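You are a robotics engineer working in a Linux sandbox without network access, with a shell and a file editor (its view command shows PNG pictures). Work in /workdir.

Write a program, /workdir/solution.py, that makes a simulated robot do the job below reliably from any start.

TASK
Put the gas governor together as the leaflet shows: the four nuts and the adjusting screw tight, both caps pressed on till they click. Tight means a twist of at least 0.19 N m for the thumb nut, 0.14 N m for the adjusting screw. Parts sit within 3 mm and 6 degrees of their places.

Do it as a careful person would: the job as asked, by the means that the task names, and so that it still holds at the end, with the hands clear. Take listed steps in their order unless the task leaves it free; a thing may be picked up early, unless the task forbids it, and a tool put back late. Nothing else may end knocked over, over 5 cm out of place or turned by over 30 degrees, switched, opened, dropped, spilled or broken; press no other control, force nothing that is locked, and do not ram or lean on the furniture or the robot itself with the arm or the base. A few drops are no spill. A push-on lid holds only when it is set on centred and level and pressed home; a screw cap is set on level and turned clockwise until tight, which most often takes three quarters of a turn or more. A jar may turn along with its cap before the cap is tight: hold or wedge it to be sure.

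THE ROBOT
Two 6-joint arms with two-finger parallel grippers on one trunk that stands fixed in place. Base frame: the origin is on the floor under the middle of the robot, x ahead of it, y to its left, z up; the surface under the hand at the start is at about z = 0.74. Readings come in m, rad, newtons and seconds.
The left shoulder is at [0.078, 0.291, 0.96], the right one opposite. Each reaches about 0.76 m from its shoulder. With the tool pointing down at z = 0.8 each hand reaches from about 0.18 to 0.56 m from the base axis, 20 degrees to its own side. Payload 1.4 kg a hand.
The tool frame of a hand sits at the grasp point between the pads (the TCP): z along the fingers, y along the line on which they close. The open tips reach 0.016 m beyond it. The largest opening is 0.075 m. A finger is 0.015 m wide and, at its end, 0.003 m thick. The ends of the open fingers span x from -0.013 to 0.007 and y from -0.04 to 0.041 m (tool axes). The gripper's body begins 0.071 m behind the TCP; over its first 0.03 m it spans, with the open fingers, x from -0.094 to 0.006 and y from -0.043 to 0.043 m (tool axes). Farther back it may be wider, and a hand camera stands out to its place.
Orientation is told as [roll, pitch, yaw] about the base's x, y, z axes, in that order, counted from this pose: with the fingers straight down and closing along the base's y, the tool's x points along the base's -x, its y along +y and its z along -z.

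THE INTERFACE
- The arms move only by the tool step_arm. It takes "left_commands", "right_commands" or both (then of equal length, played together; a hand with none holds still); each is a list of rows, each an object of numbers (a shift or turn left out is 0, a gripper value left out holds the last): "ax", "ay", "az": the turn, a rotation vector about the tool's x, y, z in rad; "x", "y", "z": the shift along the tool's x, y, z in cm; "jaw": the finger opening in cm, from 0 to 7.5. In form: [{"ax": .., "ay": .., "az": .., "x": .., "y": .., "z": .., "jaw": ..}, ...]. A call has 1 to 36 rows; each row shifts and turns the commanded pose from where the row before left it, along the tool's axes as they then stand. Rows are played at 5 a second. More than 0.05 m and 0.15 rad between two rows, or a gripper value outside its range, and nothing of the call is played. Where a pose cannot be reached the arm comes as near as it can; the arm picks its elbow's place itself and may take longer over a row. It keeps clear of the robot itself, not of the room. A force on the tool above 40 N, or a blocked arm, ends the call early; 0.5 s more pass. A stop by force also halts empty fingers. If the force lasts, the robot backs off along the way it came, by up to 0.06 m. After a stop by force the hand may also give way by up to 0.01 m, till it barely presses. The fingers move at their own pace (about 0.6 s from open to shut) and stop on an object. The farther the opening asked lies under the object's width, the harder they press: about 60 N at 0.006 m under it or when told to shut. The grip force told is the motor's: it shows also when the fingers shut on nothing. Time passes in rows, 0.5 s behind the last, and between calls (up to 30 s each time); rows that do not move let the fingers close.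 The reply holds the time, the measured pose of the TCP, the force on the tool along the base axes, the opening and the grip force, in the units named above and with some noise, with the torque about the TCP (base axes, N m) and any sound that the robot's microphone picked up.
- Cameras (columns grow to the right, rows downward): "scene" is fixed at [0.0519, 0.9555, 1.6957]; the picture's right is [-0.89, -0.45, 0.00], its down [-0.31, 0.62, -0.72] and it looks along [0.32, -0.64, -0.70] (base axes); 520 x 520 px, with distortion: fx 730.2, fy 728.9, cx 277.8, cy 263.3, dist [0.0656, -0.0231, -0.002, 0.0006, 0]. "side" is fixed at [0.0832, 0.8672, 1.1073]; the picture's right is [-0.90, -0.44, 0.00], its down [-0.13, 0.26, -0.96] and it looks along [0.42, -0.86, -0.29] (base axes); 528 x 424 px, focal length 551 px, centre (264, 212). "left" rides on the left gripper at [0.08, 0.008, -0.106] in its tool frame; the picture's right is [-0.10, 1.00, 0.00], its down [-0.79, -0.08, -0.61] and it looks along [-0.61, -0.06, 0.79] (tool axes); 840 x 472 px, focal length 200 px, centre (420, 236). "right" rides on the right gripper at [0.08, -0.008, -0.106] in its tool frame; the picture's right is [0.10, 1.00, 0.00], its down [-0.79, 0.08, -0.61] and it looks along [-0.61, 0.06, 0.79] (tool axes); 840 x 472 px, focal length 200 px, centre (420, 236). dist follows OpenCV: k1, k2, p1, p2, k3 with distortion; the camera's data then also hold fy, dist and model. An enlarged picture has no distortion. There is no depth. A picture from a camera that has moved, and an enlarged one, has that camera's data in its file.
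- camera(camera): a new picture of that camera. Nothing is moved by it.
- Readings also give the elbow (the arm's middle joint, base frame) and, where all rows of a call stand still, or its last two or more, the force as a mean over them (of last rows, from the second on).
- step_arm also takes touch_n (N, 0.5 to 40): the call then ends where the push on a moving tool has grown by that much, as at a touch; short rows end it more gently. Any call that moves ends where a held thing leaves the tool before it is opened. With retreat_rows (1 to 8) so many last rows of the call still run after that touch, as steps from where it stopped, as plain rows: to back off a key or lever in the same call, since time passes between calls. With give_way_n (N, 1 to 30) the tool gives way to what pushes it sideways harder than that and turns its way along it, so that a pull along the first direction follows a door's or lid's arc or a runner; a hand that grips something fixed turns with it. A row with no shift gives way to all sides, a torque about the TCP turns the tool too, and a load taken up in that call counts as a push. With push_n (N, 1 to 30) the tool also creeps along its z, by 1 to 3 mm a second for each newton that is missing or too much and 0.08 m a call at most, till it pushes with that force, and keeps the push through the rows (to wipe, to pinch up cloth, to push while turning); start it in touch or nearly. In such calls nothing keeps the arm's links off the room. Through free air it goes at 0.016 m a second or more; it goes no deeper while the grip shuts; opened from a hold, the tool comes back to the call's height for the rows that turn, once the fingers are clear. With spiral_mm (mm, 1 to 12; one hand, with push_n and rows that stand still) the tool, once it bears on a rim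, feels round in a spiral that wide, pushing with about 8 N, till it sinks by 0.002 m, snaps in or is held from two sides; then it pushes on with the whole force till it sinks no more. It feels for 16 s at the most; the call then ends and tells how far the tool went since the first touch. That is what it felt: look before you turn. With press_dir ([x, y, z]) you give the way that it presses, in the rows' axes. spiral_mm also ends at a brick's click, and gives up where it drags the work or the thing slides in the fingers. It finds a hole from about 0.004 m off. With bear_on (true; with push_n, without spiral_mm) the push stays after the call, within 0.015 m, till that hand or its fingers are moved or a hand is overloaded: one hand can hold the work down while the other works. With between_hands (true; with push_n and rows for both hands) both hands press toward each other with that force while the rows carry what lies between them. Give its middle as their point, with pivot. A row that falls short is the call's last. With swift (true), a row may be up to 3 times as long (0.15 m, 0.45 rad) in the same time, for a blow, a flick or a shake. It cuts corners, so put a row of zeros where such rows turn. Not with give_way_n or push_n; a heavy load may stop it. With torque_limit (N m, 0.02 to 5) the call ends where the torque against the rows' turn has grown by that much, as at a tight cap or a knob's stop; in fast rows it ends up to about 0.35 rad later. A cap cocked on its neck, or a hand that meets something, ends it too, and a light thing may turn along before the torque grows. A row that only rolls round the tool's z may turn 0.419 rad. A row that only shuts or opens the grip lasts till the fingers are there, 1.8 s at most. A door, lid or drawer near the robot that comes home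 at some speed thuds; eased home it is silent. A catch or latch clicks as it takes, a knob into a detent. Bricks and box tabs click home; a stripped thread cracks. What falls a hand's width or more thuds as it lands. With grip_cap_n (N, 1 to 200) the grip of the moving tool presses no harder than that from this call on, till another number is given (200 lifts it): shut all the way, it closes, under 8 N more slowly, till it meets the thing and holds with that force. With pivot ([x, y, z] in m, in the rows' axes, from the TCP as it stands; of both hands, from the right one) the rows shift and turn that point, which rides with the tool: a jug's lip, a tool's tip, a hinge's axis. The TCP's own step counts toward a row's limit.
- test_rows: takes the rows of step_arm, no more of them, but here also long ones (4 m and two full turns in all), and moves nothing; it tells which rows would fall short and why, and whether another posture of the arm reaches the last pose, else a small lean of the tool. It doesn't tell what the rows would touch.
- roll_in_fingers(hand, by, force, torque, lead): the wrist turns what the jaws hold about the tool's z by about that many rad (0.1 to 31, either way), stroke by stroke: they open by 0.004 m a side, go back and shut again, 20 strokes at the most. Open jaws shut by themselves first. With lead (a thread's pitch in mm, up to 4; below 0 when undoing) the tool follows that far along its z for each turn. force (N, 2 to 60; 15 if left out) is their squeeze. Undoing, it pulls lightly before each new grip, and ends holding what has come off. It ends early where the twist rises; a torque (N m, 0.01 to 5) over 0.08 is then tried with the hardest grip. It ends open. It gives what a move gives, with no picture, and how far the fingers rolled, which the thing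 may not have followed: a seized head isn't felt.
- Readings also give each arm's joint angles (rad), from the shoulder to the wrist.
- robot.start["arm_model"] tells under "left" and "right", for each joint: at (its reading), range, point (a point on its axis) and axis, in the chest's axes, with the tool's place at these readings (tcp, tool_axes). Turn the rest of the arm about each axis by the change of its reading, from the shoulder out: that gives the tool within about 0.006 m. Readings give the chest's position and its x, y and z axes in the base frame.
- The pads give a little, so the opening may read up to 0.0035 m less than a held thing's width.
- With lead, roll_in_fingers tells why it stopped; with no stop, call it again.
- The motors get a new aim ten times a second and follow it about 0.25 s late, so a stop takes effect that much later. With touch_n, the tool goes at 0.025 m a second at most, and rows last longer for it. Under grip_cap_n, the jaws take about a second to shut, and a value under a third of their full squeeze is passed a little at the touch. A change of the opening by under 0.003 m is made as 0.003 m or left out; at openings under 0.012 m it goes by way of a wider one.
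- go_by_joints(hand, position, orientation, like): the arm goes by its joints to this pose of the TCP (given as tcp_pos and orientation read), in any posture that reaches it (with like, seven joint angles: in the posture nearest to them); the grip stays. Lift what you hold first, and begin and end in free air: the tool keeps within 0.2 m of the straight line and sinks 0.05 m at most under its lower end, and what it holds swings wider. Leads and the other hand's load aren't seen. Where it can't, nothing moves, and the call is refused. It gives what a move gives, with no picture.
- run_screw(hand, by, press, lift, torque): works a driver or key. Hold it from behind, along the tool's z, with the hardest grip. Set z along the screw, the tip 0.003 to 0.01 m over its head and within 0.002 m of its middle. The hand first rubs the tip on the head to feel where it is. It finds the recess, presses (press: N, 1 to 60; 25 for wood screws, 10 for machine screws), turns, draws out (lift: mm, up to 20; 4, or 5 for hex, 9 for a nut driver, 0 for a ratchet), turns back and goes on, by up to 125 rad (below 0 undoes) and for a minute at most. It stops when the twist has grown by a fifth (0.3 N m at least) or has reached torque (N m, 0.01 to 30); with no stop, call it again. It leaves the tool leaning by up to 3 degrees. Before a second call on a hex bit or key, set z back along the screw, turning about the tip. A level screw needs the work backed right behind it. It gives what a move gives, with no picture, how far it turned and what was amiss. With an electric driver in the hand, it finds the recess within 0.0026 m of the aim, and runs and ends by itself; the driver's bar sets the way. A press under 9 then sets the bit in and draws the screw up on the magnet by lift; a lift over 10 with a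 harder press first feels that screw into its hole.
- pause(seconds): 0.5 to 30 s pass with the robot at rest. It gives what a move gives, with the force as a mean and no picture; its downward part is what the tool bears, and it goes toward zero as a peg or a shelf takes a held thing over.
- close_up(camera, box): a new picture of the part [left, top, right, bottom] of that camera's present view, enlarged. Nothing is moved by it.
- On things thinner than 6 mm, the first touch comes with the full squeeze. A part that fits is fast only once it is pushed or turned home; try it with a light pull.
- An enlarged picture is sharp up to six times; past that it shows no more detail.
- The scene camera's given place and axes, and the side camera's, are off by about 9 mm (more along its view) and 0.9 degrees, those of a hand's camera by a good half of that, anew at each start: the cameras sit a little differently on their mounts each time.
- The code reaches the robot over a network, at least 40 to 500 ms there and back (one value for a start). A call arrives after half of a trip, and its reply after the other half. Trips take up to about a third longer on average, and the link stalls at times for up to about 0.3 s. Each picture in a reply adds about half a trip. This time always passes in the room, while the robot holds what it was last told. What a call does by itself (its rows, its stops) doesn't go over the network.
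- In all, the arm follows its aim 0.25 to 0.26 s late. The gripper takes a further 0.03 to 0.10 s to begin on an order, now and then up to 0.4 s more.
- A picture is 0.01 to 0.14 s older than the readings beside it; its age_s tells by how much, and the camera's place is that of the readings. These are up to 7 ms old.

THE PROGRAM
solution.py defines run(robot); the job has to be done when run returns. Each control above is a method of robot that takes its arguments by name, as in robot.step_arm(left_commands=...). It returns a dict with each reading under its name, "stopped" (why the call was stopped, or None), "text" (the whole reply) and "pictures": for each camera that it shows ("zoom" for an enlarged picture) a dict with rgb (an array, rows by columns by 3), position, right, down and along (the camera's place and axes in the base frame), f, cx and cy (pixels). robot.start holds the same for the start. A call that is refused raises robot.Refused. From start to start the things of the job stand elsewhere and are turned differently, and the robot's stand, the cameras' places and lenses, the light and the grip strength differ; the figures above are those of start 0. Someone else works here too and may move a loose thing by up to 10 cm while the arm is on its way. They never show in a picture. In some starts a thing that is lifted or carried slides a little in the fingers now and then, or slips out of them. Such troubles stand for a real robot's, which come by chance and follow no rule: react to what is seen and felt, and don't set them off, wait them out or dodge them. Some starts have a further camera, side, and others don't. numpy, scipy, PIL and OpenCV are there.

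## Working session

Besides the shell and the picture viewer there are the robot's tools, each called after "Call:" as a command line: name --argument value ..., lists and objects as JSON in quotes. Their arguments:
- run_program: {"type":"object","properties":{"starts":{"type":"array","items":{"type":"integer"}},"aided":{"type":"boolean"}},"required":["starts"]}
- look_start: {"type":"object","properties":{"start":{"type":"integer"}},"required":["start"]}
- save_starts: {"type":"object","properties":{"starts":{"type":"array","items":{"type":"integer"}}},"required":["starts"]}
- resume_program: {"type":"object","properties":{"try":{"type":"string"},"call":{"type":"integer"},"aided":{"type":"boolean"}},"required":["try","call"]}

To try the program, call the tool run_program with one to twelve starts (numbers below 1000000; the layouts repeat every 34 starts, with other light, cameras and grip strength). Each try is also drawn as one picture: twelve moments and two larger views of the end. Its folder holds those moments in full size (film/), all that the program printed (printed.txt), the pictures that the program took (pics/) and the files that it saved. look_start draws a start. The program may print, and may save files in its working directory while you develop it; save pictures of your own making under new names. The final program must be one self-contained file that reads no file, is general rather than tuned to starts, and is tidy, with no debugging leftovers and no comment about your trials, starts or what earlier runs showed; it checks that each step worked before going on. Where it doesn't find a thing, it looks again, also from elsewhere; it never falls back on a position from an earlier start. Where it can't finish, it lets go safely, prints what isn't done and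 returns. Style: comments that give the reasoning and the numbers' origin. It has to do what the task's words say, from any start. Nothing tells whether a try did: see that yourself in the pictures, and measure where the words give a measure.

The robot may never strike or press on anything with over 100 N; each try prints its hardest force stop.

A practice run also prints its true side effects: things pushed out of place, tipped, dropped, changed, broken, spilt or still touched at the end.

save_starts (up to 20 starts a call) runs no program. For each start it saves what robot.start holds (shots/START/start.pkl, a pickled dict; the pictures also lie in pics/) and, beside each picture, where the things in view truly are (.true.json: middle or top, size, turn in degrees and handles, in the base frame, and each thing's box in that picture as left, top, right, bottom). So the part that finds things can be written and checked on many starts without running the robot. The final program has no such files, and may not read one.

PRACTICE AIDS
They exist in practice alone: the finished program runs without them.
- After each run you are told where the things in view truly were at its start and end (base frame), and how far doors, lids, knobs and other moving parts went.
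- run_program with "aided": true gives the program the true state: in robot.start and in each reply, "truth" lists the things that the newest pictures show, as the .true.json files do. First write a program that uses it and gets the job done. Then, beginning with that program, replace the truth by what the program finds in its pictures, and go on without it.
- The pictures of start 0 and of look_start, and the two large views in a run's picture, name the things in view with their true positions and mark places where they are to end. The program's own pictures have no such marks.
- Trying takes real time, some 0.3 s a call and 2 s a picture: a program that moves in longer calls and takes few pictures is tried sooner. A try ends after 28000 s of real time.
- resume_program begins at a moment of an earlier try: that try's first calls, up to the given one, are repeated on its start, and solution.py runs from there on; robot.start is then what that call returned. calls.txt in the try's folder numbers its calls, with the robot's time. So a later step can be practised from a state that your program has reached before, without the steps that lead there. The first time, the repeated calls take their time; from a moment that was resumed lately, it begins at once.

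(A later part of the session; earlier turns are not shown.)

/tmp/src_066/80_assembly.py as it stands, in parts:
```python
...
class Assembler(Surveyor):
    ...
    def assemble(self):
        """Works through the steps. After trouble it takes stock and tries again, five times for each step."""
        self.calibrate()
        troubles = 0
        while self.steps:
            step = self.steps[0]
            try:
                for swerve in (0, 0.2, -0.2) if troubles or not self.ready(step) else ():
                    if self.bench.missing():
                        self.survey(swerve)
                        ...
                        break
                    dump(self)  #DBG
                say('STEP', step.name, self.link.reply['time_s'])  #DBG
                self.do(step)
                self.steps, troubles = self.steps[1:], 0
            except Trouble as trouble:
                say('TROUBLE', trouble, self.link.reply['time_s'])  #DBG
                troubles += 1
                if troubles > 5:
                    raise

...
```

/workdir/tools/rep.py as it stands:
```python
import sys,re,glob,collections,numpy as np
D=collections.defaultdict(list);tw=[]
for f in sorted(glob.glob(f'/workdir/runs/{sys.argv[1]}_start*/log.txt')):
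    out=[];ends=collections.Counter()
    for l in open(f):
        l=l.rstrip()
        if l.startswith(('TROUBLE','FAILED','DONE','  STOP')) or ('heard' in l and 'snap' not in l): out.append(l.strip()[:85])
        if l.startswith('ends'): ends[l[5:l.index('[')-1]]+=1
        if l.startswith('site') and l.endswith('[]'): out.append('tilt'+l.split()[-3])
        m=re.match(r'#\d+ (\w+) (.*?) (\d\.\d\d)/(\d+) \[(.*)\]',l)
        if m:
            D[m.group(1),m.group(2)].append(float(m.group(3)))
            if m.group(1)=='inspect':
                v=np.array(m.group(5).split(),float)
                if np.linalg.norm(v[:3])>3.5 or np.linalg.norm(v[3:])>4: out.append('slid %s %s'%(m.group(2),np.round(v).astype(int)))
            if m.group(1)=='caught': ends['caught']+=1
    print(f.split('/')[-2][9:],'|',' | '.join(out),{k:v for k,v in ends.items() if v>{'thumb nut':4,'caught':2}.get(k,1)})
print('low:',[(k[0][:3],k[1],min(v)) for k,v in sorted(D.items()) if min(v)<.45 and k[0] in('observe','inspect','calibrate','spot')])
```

View /tmp/m.jpg

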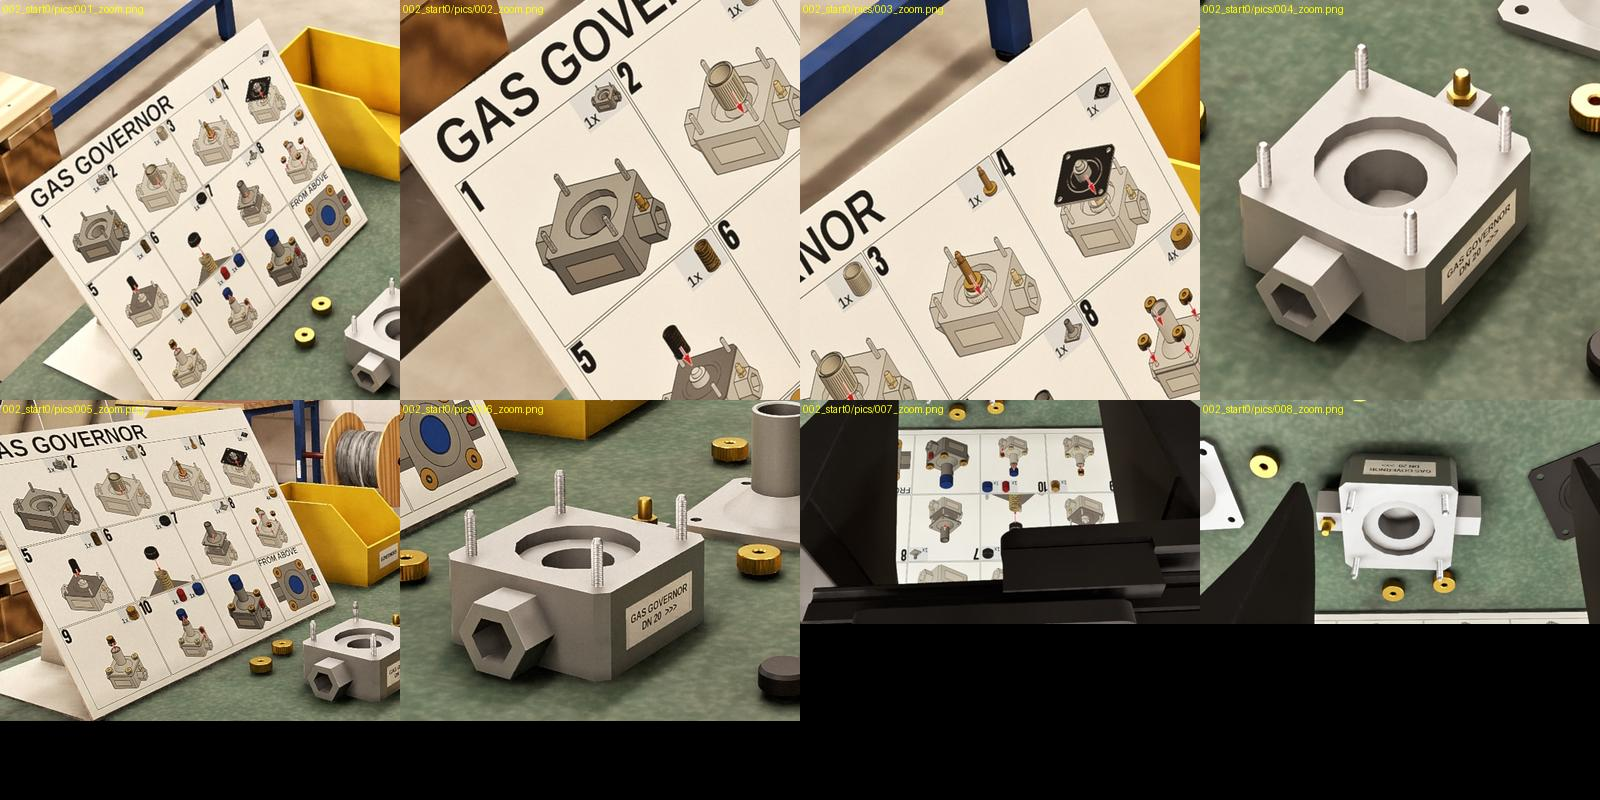

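View /workdir/runs/067_start184/film.png

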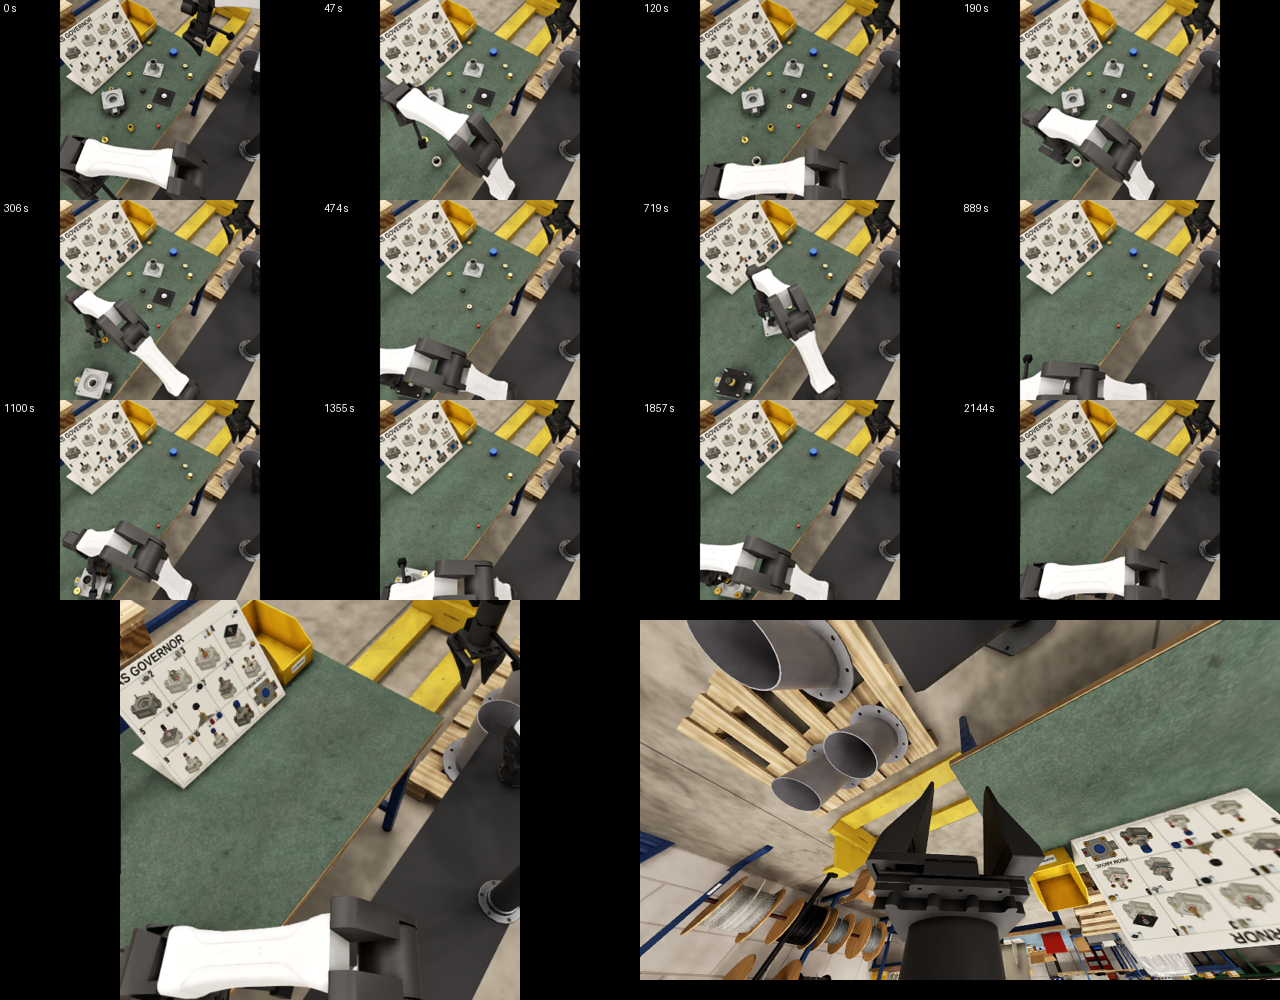

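```bash
cd /workdir && sed -i 's/tries again, five times for each step/tries again, eight times for each step/; s/if troubles > 5:/if troubles > 8:/' src/80_assembly.py && python3 dev/build.py && cp solution.py /tmp/final_candidate_1.py && python3 -m pyflakes solution.py 2>&1 | head; awk 'length>120' solution.py | wc -l; python3 dev/build.py dev/dbg.py dev/main.py; cp -r src /tmp/src_069
```

```text
python3.13: No module named pyflakes
0
```

Call:
run_program --starts '[171,173,175,177,179,181,183,185,187,188,189,190]' --aided true

```text
start 171: the program ran to its end; ended at 365 s after 266 calls; force stops 0; side effects: none; picture: runs/069_start171/film.png
truly, at the start (base frame, m): governor body middle [0.393, 0.178, 0.775], turned 1.0 degrees; filter ring middle [0.526, 0.104, 0.756], turned 89.0 degrees; valve spindle middle [0.354, 0.289, 0.762], turned 125.0 degrees; diaphragm middle [0.517, 0.475, 0.75], turned 162.0 degrees; spring middle [0.399, 0.414, 0.759], turned -131.0 degrees; spring button middle [0.325, 0.46, 0.747], turned 71.0 degrees; governor cover middle [0.559, -0.095, 0.775], turned -9.0 degrees; thumb nut middle [0.523, 0.174, 0.746], turned -158.0 degrees; thumb nut middle [0.431, 0.035, 0.746], turned -108.0 degrees; thumb nut middle [0.635, 0.248, 0.746], turned -136.0 degrees; thumb nut middle [0.495, 0.024, 0.746], turned 76.0 degrees; adjusting screw middle [0.332, -0.098, 0.752], turned 24.0 degrees; dust cap middle [0.657, 0.117, 0.753], turned -80.0 degrees; test point cap middle [0.488, 0.344, 0.749], turned 53.0 degrees
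truly, at the end (base frame, m): governor body middle [0.393, 0.178, 0.775], turned 1.0 degrees; filter ring middle [0.393, 0.177, 0.768], turned -166.0 degrees; valve spindle middle [0.377, 0.257, 0.749], turned -80.0 degrees; diaphragm middle [0.517, 0.475, 0.75], turned 162.0 degrees; spring middle [0.399, 0.414, 0.759], turned -131.0 degrees; spring button middle [0.325, 0.46, 0.747], turned 71.0 degrees; governor cover middle [0.559, -0.095, 0.775], turned -9.0 degrees; thumb nut middle [0.523, 0.174, 0.746], turned -158.0 degrees; thumb nut middle [0.431, 0.035, 0.746], turned -108.0 degrees; thumb nut middle [0.635, 0.248, 0.746], turned -136.0 degrees; thumb nut middle [0.495, 0.024, 0.746], turned 76.0 degrees; adjusting screw middle [0.332, -0.098, 0.752], turned 24.0 degrees; dust cap middle [0.657, 0.117, 0.753], turned -80.0 degrees; test point cap middle [0.488, 0.344, 0.749], turned 53.0 degrees

start 173: the program ran to its end; ended at 2643 s after 1485 calls; force stops 0; side effects: none; picture: runs/069_start173/film.png
truly, at the start (base frame, m): governor body middle [0.286, 0.168, 0.775], turned -34.0 degrees; filter ring middle [0.269, 0.288, 0.756], turned -76.0 degrees; valve spindle middle [0.391, 0.477, 0.762], turned -64.0 degrees; diaphragm middle [0.535, 0.479, 0.75], turned -93.0 degrees; spring middle [0.409, 0.367, 0.759], turned 169.0 degrees; spring button middle [0.241, 0.422, 0.747], turned 63.0 degrees; governor cover middle [0.477, 0.014, 0.775], turned -76.0 degrees; thumb nut middle [0.348, -0.048, 0.746], turned -141.0 degrees; thumb nut middle [0.252, 0.028, 0.746], turned -143.0 degrees; thumb nut middle [0.385, 0.019, 0.746], turned 170.0 degrees; thumb nut middle [0.516, 0.191, 0.746], turned 91.0 degrees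; adjusting screw middle [0.288, -0.164, 0.752], turned -101.0 degrees; dust cap middle [0.461, -0.099, 0.753], turned -160.0 degrees; test point cap middle [0.465, 0.348, 0.749], turned 155.0 degrees; governor leaflet middle [0.697, 0.181, 0.873], turned -88.0 degrees
truly, at the end (base frame, m): governor body middle [0.329, 0.148, 0.775], turned -32.0 degrees; filter ring middle [0.33, 0.149, 0.768], turned -118.0 degrees; valve spindle middle [0.33, 0.149, 0.774], turned -123.0 degrees; diaphragm middle [0.33, 0.148, 0.796], turned -32.0 degrees; spring middle [0.33, 0.148, 0.819], turned 129.0 degrees; spring button middle [0.33, 0.148, 0.84], turned -38.0 degrees; governor cover middle [0.33, 0.149, 0.823], turned -122.0 degrees; thumb nut middle [0.275, 0.136, 0.8], turned -59.0 degrees; thumb nut middle [0.383, 0.161, 0.8], turned -96.0 degrees; thumb nut middle [0.317, 0.202, 0.8], turned -89.0 degrees; thumb nut middle [0.342, 0.095, 0.8], turned 96.0 degrees; dust cap middle [0.33, 0.149, 0.864], turned -123.0 degrees; test point cap middle [0.383, 0.115, 0.793], turned 115.0 degrees

start 175: the program ran to its end; ended at 1922 s after 1495 calls; force stops 0; side effects: none; picture: runs/069_start175/film.png
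truly, at the start (base frame, m): governor body middle [0.55, -0.053, 0.775], turned 17.0 degrees; filter ring middle [0.411, 0.129, 0.756], turned 14.0 degrees; valve spindle middle [0.331, 0.251, 0.762], turned 90.0 degrees; diaphragm middle [0.597, 0.346, 0.75], turned 25.0 degrees; spring middle [0.427, -0.032, 0.759], turned -90.0 degrees; spring button middle [0.474, 0.175, 0.747], turned 38.0 degrees; governor cover middle [0.406, -0.317, 0.775], turned -86.0 degrees; thumb nut middle [0.375, 0.016, 0.746], turned -91.0 degrees; thumb nut middle [0.524, -0.164, 0.746], turned 37.0 degrees; thumb nut middle [0.632, -0.237, 0.746], turned 114.0 degrees; thumb nut middle [0.304, -0.02, 0.746], turned 117.0 degrees; adjusting screw middle [0.53, 0.104, 0.752], turned -108.0 degrees; dust cap middle [0.517, -0.232, 0.753], turned 75.0 degrees; test point cap middle [0.359, 0.14, 0.749], turned 130.0 degrees
truly, at the end (base frame, m): governor body middle [0.436, 0.317, 0.775], turned 91.0 degrees; filter ring middle [0.436, 0.317, 0.768], turned 45.0 degrees; valve spindle middle [0.436, 0.317, 0.774], turned 105.0 degrees; diaphragm middle [0.436, 0.318, 0.796], turned 91.0 degrees; spring middle [0.436, 0.317, 0.819], turned 46.0 degrees; spring button middle [0.436, 0.317, 0.84], turned 60.0 degrees; governor cover middle [0.436, 0.318, 0.823], turned -88.0 degrees; thumb nut middle [0.476, 0.279, 0.8], turned -124.0 degrees; thumb nut middle [0.398, 0.278, 0.8], turned -27.0 degrees; thumb nut middle [0.474, 0.357, 0.8], turned -158.0 degrees; thumb nut middle [0.396, 0.356, 0.8], turned -149.0 degrees; adjusting screw middle [0.436, 0.318, 0.861], turned 25.0 degrees; dust cap middle [0.436, 0.318, 0.864], turned -116.0 degrees; test point cap middle [0.435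, 0.381, 0.792], turned -112.0 degrees; swirl disc middle [0.495, 0.62, 0.791], turned -90.0 degrees; swirl disc rest middle [0.495, 0.62, 0.745], turned -90.0 degrees

start 177: the program ran to its end; ended at 2326 s after 1520 calls; force stops 0; side effects: none; picture: runs/069_start177/film.png
truly, at the start (base frame, m): governor body middle [0.4, 0.222, 0.775], turned 82.0 degrees; filter ring middle [0.421, -0.173, 0.756], turned -100.0 degrees; valve spindle middle [0.46, 0.065, 0.762], turned 25.0 degrees; diaphragm middle [0.563, 0.265, 0.75], turned -167.0 degrees; spring middle [0.282, 0.241, 0.759], turned -97.0 degrees; spring button middle [0.4, 0.076, 0.747], turned -71.0 degrees; governor cover middle [0.317, -0.317, 0.775], turned -168.0 degrees; thumb nut middle [0.455, -0.079, 0.746], turned 56.0 degrees; thumb nut middle [0.532, -0.154, 0.746], turned -5.0 degrees; thumb nut middle [0.529, 0.022, 0.746], turned 93.0 degrees; thumb nut middle [0.558, -0.328, 0.746], turned 78.0 degrees; adjusting screw middle [0.36, -0.049, 0.752], turned -90.0 degrees; dust cap middle [0.288, -0.169, 0.753], turned -107.0 degrees; test point cap middle [0.307, 0.344, 0.749], turned -157.0 degrees
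truly, at the end (base frame, m): governor body middle [0.402, 0.224, 0.775], turned 81.0 degrees; filter ring middle [0.401, 0.224, 0.768], turned -34.0 degrees; valve spindle middle [0.401, 0.224, 0.774], turned 129.0 degrees; diaphragm middle [0.402, 0.224, 0.796], turned 171.0 degrees; spring middle [0.401, 0.224, 0.819], turned -88.0 degrees; spring button middle [0.401, 0.224, 0.84], turned -58.0 degrees; governor cover middle [0.402, 0.225, 0.823], turned -99.0 degrees; thumb nut middle [0.434, 0.179, 0.8], turned 31.0 degrees; thumb nut middle [0.357, 0.191, 0.8], turned -173.0 degrees; thumb nut middle [0.37, 0.268, 0.8], turned -159.0 degrees; thumb nut middle [0.447, 0.256, 0.8], turned -145.0 degrees; adjusting screw middle [0.402, 0.225, 0.861], turned 0.0 degrees; dust cap middle [0.402, 0.225, 0.864], turned -49.0 degrees; test point cap middle [0.412, 0.287, 0.793], turned -87.0 degrees; swirl disc middle [0.445, 0.67, 0.791], turned -90.0 degrees; swirl disc rest middle [0.445, 0.67, 0.745], turned -90.0 degrees

start 179: the program ran to its end; ended at 1009 s after 758 calls; force stops 0; side effects: none; picture: runs/069_start179/film.png
truly, at the start (base frame, m): governor body middle [0.471, 0.348, 0.775], turned 3.0 degrees; filter ring middle [0.612, 0.287, 0.756], turned 141.0 degrees; valve spindle middle [0.386, 0.446, 0.762], turned 79.0 degrees; diaphragm middle [0.34, 0.046, 0.75], turned -68.0 degrees; spring middle [0.616, 0.205, 0.759], turned -43.0 degrees; spring button middle [0.583, 0.07, 0.747], turned 103.0 degrees; governor cover middle [0.482, 0.078, 0.775], turned 180.0 degrees; thumb nut middle [0.568, -0.129, 0.746], turned -102.0 degrees; thumb nut middle [0.528, 0.213, 0.746], turned -131.0 degrees; thumb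 nut middle [0.372, -0.169, 0.746], turned -120.0 degrees; thumb nut middle [0.485, -0.027, 0.746], turned 70.0 degrees; adjusting screw middle [0.272, -0.132, 0.752], turned -165.0 degrees; dust cap middle [0.441, -0.192, 0.753], turned -95.0 degrees; test point cap middle [0.338, 0.2, 0.749], turned -167.0 degrees
truly, at the end (base frame, m): governor body middle [0.314, 0.052, 0.775], turned -90.0 degrees; filter ring middle [0.314, 0.052, 0.768], turned 95.0 degrees; valve spindle middle [0.315, 0.052, 0.774], turned 11.0 degrees; diaphragm middle [0.314, 0.052, 0.796], turned 0.0 degrees; spring middle [0.642, 0.191, 0.752], turned -77.0 degrees; spring button middle [0.583, 0.07, 0.747], turned 103.0 degrees; governor cover middle [0.482, 0.078, 0.775], turned 180.0 degrees; thumb nut middle [0.568, -0.129, 0.746], turned -102.0 degrees; thumb nut middle [0.528, 0.213, 0.746], turned -131.0 degrees; thumb nut middle [0.372, -0.169, 0.746], turned -120.0 degrees; thumb nut middle [0.485, -0.027, 0.746], turned 70.0 degrees; adjusting screw middle [0.272, -0.132, 0.752], turned -165.0 degrees; dust cap middle [0.441, -0.192, 0.753], turned -95.0 degrees; test point cap middle [0.338, 0.2, 0.749], turned -167.0 degrees; swirl disc middle [0.445, 0.77, 0.791], turned -90.0 degrees; swirl disc rest middle [0.445, 0.77, 0.745], turned -90.0 degrees

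start 181: the program ran to its end; ended at 2780 s after 1954 calls; force stops 0; side effects: gv spring on the floor; picture: runs/069_start181/film.png
truly, at the start (base frame, m): governor body middle [0.538, -0.13, 0.775], turned 159.0 degrees; filter ring middle [0.341, 0.322, 0.756], turned -119.0 degrees; valve spindle middle [0.309, 0.128, 0.762], turned 11.0 degrees; diaphragm middle [0.534, 0.193, 0.75], turned 155.0 degrees; spring middle [0.393, 0.161, 0.759], turned -136.0 degrees; spring button middle [0.42, 0.069, 0.747], turned 36.0 degrees; governor cover middle [0.361, -0.198, 0.775], turned -144.0 degrees; thumb nut middle [0.347, 0.004, 0.746], turned 104.0 degrees; thumb nut middle [0.571, -0.437, 0.746], turned -6.0 degrees; thumb nut middle [0.46, -0.384, 0.746], turned 62.0 degrees; thumb nut middle [0.44, -0.315, 0.746], turned -176.0 degrees; adjusting screw middle [0.633, -0.289, 0.752], turned -157.0 degrees; dust cap middle [0.57, 0.031, 0.753], turned 174.0 degrees; test point cap middle [0.434, -0.013, 0.749], turned 123.0 degrees; swirl disc middle [0.495, 0.62, 0.791], turned -90.0 degrees; swirl disc rest middle [0.495, 0.62, 0.745], turned -90.0 degrees
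truly, at the end (base frame, m): governor body middle [0.322, -0.031, 0.775], turned 72.0 degrees; filter ring middle [0.321, -0.031, 0.768], turned 179.0 degrees; valve spindle middle [0.321, -0.031, 0.774], turned -13.0 degrees; diaphragm middle [0.321, -0.031, 0.796], turned -108.0 degrees; spring middle [0.1, -0.24, 0.012], turned -13.0 degrees; spring button middle [0.337, -0.201, 0.753], turned 153.0 degrees; governor cover middle [0.321, -0.031, 0.823], turned -18.0 degrees; thumb nut middle [0.273, -0.056, 0.8], turned -81.0 degrees; thumb nut middle [0.371, -0.006, 0.8], turned -106.0 degrees; thumb nut middle [0.347, -0.08, 0.8], turned 3.0 degrees; thumb nut middle [0.297, 0.018, 0.8], turned -94.0 degrees; adjusting screw middle [0.321, -0.031, 0.861], turned -112.0 degrees; dust cap middle [0.321, -0.031, 0.865], turned 147.0 degrees; test point cap middle [0.341, 0.03, 0.792], turned 111.0 degrees; swirl disc middle [0.495, 0.62, 0.791], turned -90.0 degrees; swirl disc rest middle [0.495, 0.62, 0.745], turned -90.0 degrees

start 183: the program ran to its end; ended at 1675 s after 1298 calls; force stops 0; side effects: none; picture: runs/069_start183/film.png
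truly, at the start (base frame, m): governor body middle [0.478, 0.166, 0.775], turned -88.0 degrees; filter ring middle [0.519, 0.513, 0.756], turned -24.0 degrees; valve spindle middle [0.37, 0.118, 0.762], turned 70.0 degrees; diaphragm middle [0.511, 0.353, 0.75], turned 106.0 degrees; spring middle [0.376, 0.396, 0.759], turned -82.0 degrees; spring button middle [0.283, 0.371, 0.747], turned 105.0 degrees; governor cover middle [0.543, -0.047, 0.775], turned 146.0 degrees; thumb nut middle [0.353, -0.008, 0.746], turned 119.0 degrees; thumb nut middle [0.292, 0.29, 0.746], turned 25.0 degrees; thumb nut middle [0.287, -0.157, 0.746], turned -101.0 degrees; thumb nut middle [0.266, 0.026, 0.746], turned -104.0 degrees; adjusting screw middle [0.623, 0.154, 0.752], turned -80.0 degrees; dust cap middle [0.552, -0.171, 0.753], turned 116.0 degrees; test point cap middle [0.425, 0.295, 0.749], turned 168.0 degrees
truly, at the end (base frame, m): governor body middle [0.435, 0.197, 0.775], turned -16.0 degrees; filter ring middle [0.435, 0.198, 0.768], turned 43.0 degrees; valve spindle middle [0.435, 0.198, 0.774], turned 88.0 degrees; diaphragm middle [0.435, 0.197, 0.796], turned 75.0 degrees; spring middle [0.434, 0.197, 0.819], turned -114.0 degrees; spring button middle [0.434, 0.197, 0.84], turned 45.0 degrees; governor cover middle [0.435, 0.198, 0.823], turned 165.0 degrees; thumb nut middle [0.407, 0.245, 0.8], turned -152.0 degrees; thumb nut middle [0.483, 0.224, 0.8], turned 0.0 degrees; thumb nut middle [0.462, 0.149, 0.8], turned 123.0 degrees; thumb nut middle [0.387, 0.17, 0.8], turned 167.0 degrees; adjusting screw middle [0.435, 0.198, 0.861], turned -94.0 degrees; dust cap middle [0.435, 0.198, 0.864], turned 73.0 degrees; test point cap middle [0.496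, 0.18, 0.792], turned 122.0 degrees

start 185: the program ran to its end; ended at 2009 s after 1428 calls; force stops 0; side effects: none; picture: runs/069_start185/film.png
truly, at the start (base frame, m): governor body middle [0.541, -0.294, 0.775], turned 48.0 degrees; filter ring middle [0.252, 0.094, 0.756], turned -121.0 degrees; valve spindle middle [0.266, 0.232, 0.762], turned 8.0 degrees; diaphragm middle [0.482, 0.195, 0.75], turned 25.0 degrees; spring middle [0.41, 0.306, 0.759], turned 60.0 degrees; spring button middle [0.612, 0.275, 0.747], turned -156.0 degrees; governor cover middle [0.482, -0.018, 0.775], turned -71.0 degrees; thumb nut middle [0.353, 0.04, 0.746], turned -68.0 degrees; thumb nut middle [0.416, -0.175, 0.746], turned -74.0 degrees; thumb nut middle [0.384, -0.293, 0.746], turned -77.0 degrees; thumb nut middle [0.271, -0.072, 0.746], turned 47.0 degrees; adjusting screw middle [0.43, -0.121, 0.752], turned -139.0 degrees; dust cap middle [0.592, -0.075, 0.753], turned -7.0 degrees; test point cap middle [0.567, 0.355, 0.749], turned 83.0 degrees; swirl disc middle [0.445, 0.67, 0.791], turned -90.0 degrees; swirl disc rest middle [0.445, 0.67, 0.745], turned -90.0 degrees
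truly, at the end (base frame, m): governor body middle [0.364, -0.008, 0.775], turned 88.0 degrees; filter ring middle [0.365, -0.008, 0.768], turned -143.0 degrees; diaphragm middle [0.365, -0.008, 0.796], turned 88.0 degrees; spring middle [0.364, -0.008, 0.819], turned 5.0 degrees; spring button middle [0.365, -0.008, 0.84], turned 153.0 degrees; governor cover middle [0.364, -0.008, 0.823], turned -2.0 degrees; thumb nut middle [0.324, -0.046, 0.8], turned -96.0 degrees; thumb nut middle [0.405, 0.029, 0.8], turned 81.0 degrees; thumb nut middle [0.402, -0.049, 0.8], turned -137.0 degrees; thumb nut middle [0.327, 0.032, 0.8], turned 23.0 degrees; adjusting screw middle [0.364, -0.008, 0.861], turned -122.0 degrees; dust cap middle [0.364, -0.008, 0.865], turned 30.0 degrees; test point cap middle [0.367, 0.055, 0.792], turned -106.0 degrees; swirl disc middle [0.445, 0.67, 0.791], turned -90.0 degrees; swirl disc rest middle [0.445, 0.67, 0.745], turned -90.0 degrees; ignition electrode middle [0.493, 0.77, 0.795], turned 0.0 degrees

start 187: the program ran to its end; ended at 2116 s after 1513 calls; force stops 0; side effects: none; picture: runs/069_start187/film.png
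truly, at the start (base frame, m): governor body middle [0.533, 0.063, 0.775], turned -85.0 degrees; filter ring middle [0.555, -0.126, 0.756], turned 29.0 degrees; valve spindle middle [0.578, 0.345, 0.762], turned -180.0 degrees; diaphragm middle [0.324, 0.138, 0.75], turned -65.0 degrees; spring middle [0.576, 0.201, 0.759], turned -127.0 degrees; spring button middle [0.429, -0.001, 0.747], turned -71.0 degrees; governor cover middle [0.499, -0.305, 0.775], turned -3.0 degrees; thumb nut middle [0.592, -0.336, 0.746], turned 178.0 degrees; thumb nut middle [0.261, -0.004, 0.746], turned 177.0 degrees; thumb nut middle [0.441, -0.103, 0.746], turned -54.0 degrees; thumb nut middle [0.432, -0.171, 0.746], turned 122.0 degrees; adjusting screw middle [0.361, -0.12, 0.752], turned -151.0 degrees; dust cap middle [0.312, -0.227, 0.753], turned 56.0 degrees; test point cap middle [0.345, 0.254, 0.749], turned -61.0 degrees; swirl disc middle [0.445, 0.67, 0.791], turned -90.0 degrees; swirl disc rest middle [0.445, 0.67, 0.745], turned -90.0 degrees
truly, at the end (base frame, m): governor body middle [0.345, -0.003, 0.775], turned 0.0 degrees; filter ring middle [0.345, -0.002, 0.768], turned 74.0 degrees; valve spindle middle [0.345, -0.002, 0.774], turned 128.0 degrees; diaphragm middle [0.345, -0.002, 0.796], turned 0.0 degrees; spring middle [0.345, -0.002, 0.819], turned -179.0 degrees; spring button middle [0.346, -0.002, 0.84], turned -31.0 degrees; governor cover middle [0.346, -0.002, 0.823], turned 90.0 degrees; thumb nut middle [0.384, -0.042, 0.8], turned 120.0 degrees; thumb nut middle [0.384, 0.036, 0.8], turned 167.0 degrees; thumb nut middle [0.306, -0.041, 0.8], turned 132.0 degrees; thumb nut middle [0.306, 0.037, 0.8], turned -173.0 degrees; adjusting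 screw middle [0.346, -0.002, 0.861], turned -118.0 degrees; dust cap middle [0.346, -0.002, 0.864], turned 90.0 degrees; test point cap middle [0.41, -0.003, 0.793], turned -40.0 degrees; swirl disc middle [0.445, 0.67, 0.791], turned -90.0 degrees; ignition electrode middle [0.493, 0.77, 0.795], turned 0.0 degrees

start 188: the program ran to its end; ended at 1883 s after 1341 calls; force stops 0; side effects: none; picture: runs/069_start188/film.png
truly, at the start (base frame, m): governor body middle [0.513, 0.154, 0.775], turned -91.0 degrees; filter ring middle [0.409, 0.045, 0.756], turned 26.0 degrees; valve spindle middle [0.305, 0.518, 0.762], turned 162.0 degrees; diaphragm middle [0.535, 0.431, 0.75], turned 174.0 degrees; spring middle [0.384, 0.22, 0.759], turned 121.0 degrees; spring button middle [0.511, 0.297, 0.747], turned 149.0 degrees; governor cover middle [0.317, 0.351, 0.775], turned 144.0 degrees; thumb nut middle [0.27, -0.031, 0.746], turned -161.0 degrees; thumb nut middle [0.545, -0.029, 0.746], turned 113.0 degrees; thumb nut middle [0.613, 0.118, 0.746], turned 72.0 degrees; thumb nut middle [0.416, -0.042, 0.746], turned 147.0 degrees; adjusting screw middle [0.394, -0.131, 0.752], turned -76.0 degrees; dust cap middle [0.506, -0.207, 0.753], turned 87.0 degrees; test point cap middle [0.377, 0.468, 0.749], turned 122.0 degrees
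truly, at the end (base frame, m): governor body middle [0.314, 0.06, 0.775], turned -91.0 degrees; filter ring middle [0.314, 0.06, 0.768], turned 17.0 degrees; valve spindle middle [0.314, 0.06, 0.774], turned 74.0 degrees; diaphragm middle [0.314, 0.059, 0.796], turned -91.0 degrees; spring middle [0.313, 0.059, 0.819], turned 89.0 degrees; spring button middle [0.313, 0.059, 0.84], turned 104.0 degrees; governor cover middle [0.314, 0.06, 0.823], turned 89.0 degrees; thumb nut middle [0.353, 0.02, 0.8], turned 176.0 degrees; thumb nut middle [0.275, 0.021, 0.8], turned 62.0 degrees; thumb nut middle [0.353, 0.098, 0.8], turned 66.0 degrees; thumb nut middle [0.275, 0.099, 0.8], turned -161.0 degrees; adjusting screw middle [0.314, 0.06, 0.861], turned -45.0 degrees; dust cap middle [0.314, 0.06, 0.864], turned -116.0 degrees; test point cap middle [0.313, -0.004, 0.792], turned 3.0 degrees

start 189: the program ran to its end; ended at 2261 s after 1606 calls; force stops 0; side effects: none; picture: runs/069_start189/film.png
truly, at the start (base frame, m): governor body middle [0.498, -0.071, 0.775], turned 92.0 degrees; filter ring middle [0.41, 0.135, 0.756], turned 173.0 degrees; valve spindle middle [0.582, -0.14, 0.762], turned 102.0 degrees; diaphragm middle [0.409, 0.302, 0.75], turned -11.0 degrees; spring middle [0.51, 0.121, 0.759], turned -91.0 degrees; spring button middle [0.631, 0.212, 0.747], turned -115.0 degrees; governor cover middle [0.335, -0.287, 0.775], turned -81.0 degrees; thumb nut middle [0.556, -0.253, 0.746], turned 144.0 degrees; thumb nut middle [0.346, 0.014, 0.746], turned -176.0 degrees; thumb nut middle [0.643, -0.348, 0.746], turned -92.0 degrees; thumb nut middle [0.518, -0.201, 0.746], turned -99.0 degrees; adjusting screw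 middle [0.405, -0.144, 0.752], turned -10.0 degrees; dust cap middle [0.546, -0.375, 0.753], turned 133.0 degrees; test point cap middle [0.542, 0.18, 0.749], turned -87.0 degrees; swirl disc middle [0.495, 0.62, 0.791], turned -90.0 degrees; swirl disc rest middle [0.495, 0.62, 0.745], turned -90.0 degrees
truly, at the end (base frame, m): governor body middle [0.36, -0.011, 0.775], turned 88.0 degrees; filter ring middle [0.36, -0.012, 0.768], turned 150.0 degrees; valve spindle middle [0.36, -0.011, 0.774], turned 130.0 degrees; diaphragm middle [0.36, -0.012, 0.796], turned -1.0 degrees; spring middle [0.36, -0.012, 0.819], turned -11.0 degrees; spring button middle [0.36, -0.012, 0.84], turned -153.0 degrees; governor cover middle [0.36, -0.012, 0.823], turned -2.0 degrees; thumb nut middle [0.32, -0.049, 0.8], turned -1.0 degrees; thumb nut middle [0.322, 0.029, 0.8], turned 11.0 degrees; thumb nut middle [0.4, 0.027, 0.8], turned -70.0 degrees; thumb nut middle [0.397, -0.051, 0.8], turned 107.0 degrees; adjusting screw middle [0.36, -0.012, 0.861], turned 12.0 degrees; dust cap middle [0.36, -0.012, 0.864], turned 81.0 degrees; test point cap middle [0.361, 0.053, 0.793], turned 107.0 degrees; swirl disc middle [0.495, 0.62, 0.791], turned -90.0 degrees; swirl disc rest middle [0.495, 0.62, 0.745], turned -90.0 degrees

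start 190: the program ran to its end; ended at 2179 s after 1416 calls; force stops 0; side effects: none; picture: runs/069_start190/film.png
truly, at the start (base frame, m): governor body middle [0.595, 0.141, 0.775], turned -85.0 degrees; filter ring middle [0.466, 0.394, 0.756], turned 134.0 degrees; valve spindle middle [0.708, 0.087, 0.762], turned 127.0 degrees; diaphragm middle [0.4, 0.182, 0.75], turned -147.0 degrees; spring middle [0.63, 0.26, 0.759], turned 54.0 degrees; spring button middle [0.7, 0.319, 0.747], turned -37.0 degrees; governor cover middle [0.498, -0.026, 0.775], turned -89.0 degrees; thumb nut middle [0.471, 0.312, 0.746], turned -175.0 degrees; thumb nut middle [0.355, 0.053, 0.746], turned 82.0 degrees; thumb nut middle [0.381, -0.103, 0.746], turned -55.0 degrees; thumb nut middle [0.371, -0.052, 0.746], turned 172.0 degrees; adjusting screw middle [0.485, -0.119, 0.752], turned 52.0 degrees; dust cap middle [0.567, -0.19, 0.753], turned 138.0 degrees; test point cap middle [0.526, 0.246, 0.749], turned 94.0 degrees; swirl disc middle [0.545, 0.77, 0.791], turned -90.0 degrees
truly, at the end (base frame, m): governor body middle [0.397, 0.484, 0.775], turned 27.0 degrees; filter ring middle [0.397, 0.483, 0.768], turned 145.0 degrees; valve spindle middle [0.397, 0.484, 0.774], turned 172.0 degrees; diaphragm middle [0.397, 0.484, 0.796], turned -63.0 degrees; spring middle [0.398, 0.484, 0.819], turned 80.0 degrees; spring button middle [0.397, 0.484, 0.84], turned -15.0 degrees; governor cover middle [0.396, 0.485, 0.823], turned -63.0 degrees; thumb nut middle [0.38, 0.431, 0.8], turned 81.0 degrees; thumb nut middle [0.414, 0.536, 0.8], turned 159.0 degrees; thumb nut middle [0.449, 0.467, 0.8], turned -163.0 degrees; thumb nut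 middle [0.344, 0.501, 0.8], turned 9.0 degrees; adjusting screw middle [0.396, 0.485, 0.861], turned -145.0 degrees; dust cap middle [0.396, 0.485, 0.864], turned -119.0 degrees; test point cap middle [0.454, 0.513, 0.792], turned 82.0 degrees
```

```bash
cd /workdir && python3 tools/rep.py 069 | cut -c1-330; echo; echo == 171; tail -32 runs/069_start171/log.txt | grep -v sink | cut -c1-170
```

```text
171 | STOP t303 stopped in row 3 (left hand): the held thing left the tool; the commanded p | TROUBLE the valve spindle is not in the fingers 304.2 | TROUBLE the valve spindle could not be brought within reach 358.6 | TROUBLE the valve spindle could not be brought within reach 358.6 | TROUBLE the valve spindle could not be broug
173 | tilt0 | TROUBLE the filter ring is not where it was 346.2 | slid diaphragm [ 2  0  1  1  1 -4] | DONE 2636.2 real 1728 {}
175 | tilt30 | slid body [-1 -1  8  2 -5  0] | STOP t550 stopped in row 4 (right hand): the held thing left the tool; the commanded  | TROUBLE the cover is not in the fingers 550.6 | TROUBLE the cover is not where it was 650.9 | DONE 1916.6 real 1498 {}
177 | TROUBLE the valve spindle is not where it was 329.9 | DONE 2319.4 real 1615 {}
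179 | tilt0 | STOP t445 stopped in row 6 (left hand): the held thing left the tool; the commanded p | TROUBLE the valve spindle is not in the fingers 446.3 | STOP t706 stopped in row 3 (left hand): the held thing left the tool; the commanded p | TROUBLE the spring is not in the fingers 707.1 | TROUBLE not found: spring 1003.6 | 
181 | tilt0 | STOP t299 stopped in row 7 (right hand): the held thing left the tool; the commanded  | TROUBLE the body is not in the fingers 300.0 | STOP t301 stopped in row 2 (right hand): the held thing left the tool; the commanded  | TROUBLE the diaphragm does not sit right 599.9 | STOP t721 stopped in row 2 (right hand): the
183 | tilt0 | DONE 1669.3 real 1329 {}
185 | tilt0 | DONE 2001.3 real 1490 {}
187 | tilt22 | STOP t1347 stopped in row 4 (right hand): the held thing left the tool; the commanded | TROUBLE the thumb nut is not in the fingers 1347.8 | DONE 2109.0 real 1569 {}
188 | tilt0 | DONE 1875.2 real 1463 {}
189 | tilt0 | STOP t844 stopped in row 5 (right hand): the held thing left the tool; the commanded  | TROUBLE the thumb nut is not in the fingers 845.2 | DONE 2252.5 real 1620 {'spring button': 2}
190 | tilt22 | slid spring [  1   1 -16   1  20  -1] | slid spring [ -1  -1  16   0 -16   0] | DONE 2172.3 real 1541 {'spring button': 2}
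low: [('cal', 'right', 0.28), ('ins', 'diaphragm', 0.43), ('obs', 'body', 0.32), ('obs', 'cover', 0.07), ('obs', 'filter ring', 0.02), ('spo', 'body', 0.23)]

== 171
#46 examine valve spindle 0.71/168 [364.33 274.64 754.56 104.97   0.21   0.71]
surveyed 358.6 [('body', [393.0, 178.0]), ('diaphragm', [517.0, 475.0]), ('spring', [399.0, 415.0]), ('spring button', [324.0, 462.0]), ('cover', [561.0, -95.0]), ('thumb
STEP valve spindle 358.6
TROUBLE the valve spindle could not be brought within reach 358.6
STEP valve spindle 358.6
TROUBLE the valve spindle could not be brought within reach 358.6
STEP valve spindle 358.6
TROUBLE the valve spindle could not be brought within reach 358.6
STEP valve spindle 358.6
TROUBLE the valve spindle could not be brought within reach 358.6
STEP valve spindle 358.6
TROUBLE the valve spindle could not be brought within reach 358.6
STEP valve spindle 358.6
TROUBLE the valve spindle could not be brought within reach 358.6
STEP valve spindle 358.6
TROUBLE the valve spindle could not be brought within reach 358.6
STEP valve spindle 358.6
TROUBLE the valve spindle could not be brought within reach 358.6
FAILED Trouble('the valve spindle could not be brought within reach') 358.6 real 355
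Traceback (most recent call last):
  File "solution.py", line 2221, in run
    try: H.assemble();say('DONE',H.link.reply['time_s'],'real',round(_time.time()-t0))
         ~~~~~~~~~~^^
  File "solution.py", line 2118, in assemble
    self.do(step)
    ~~~~~~~^^^^^^
  File "solution.py", line 2063, in do
    arm = self.fetch(part, list(swings))
  File "solution.py", line 1462, in fetch
    raise Trouble(f'the {thing.name} could not be brought within reach')
<run_path>.Trouble: the valve spindle could not be brought within reach
```

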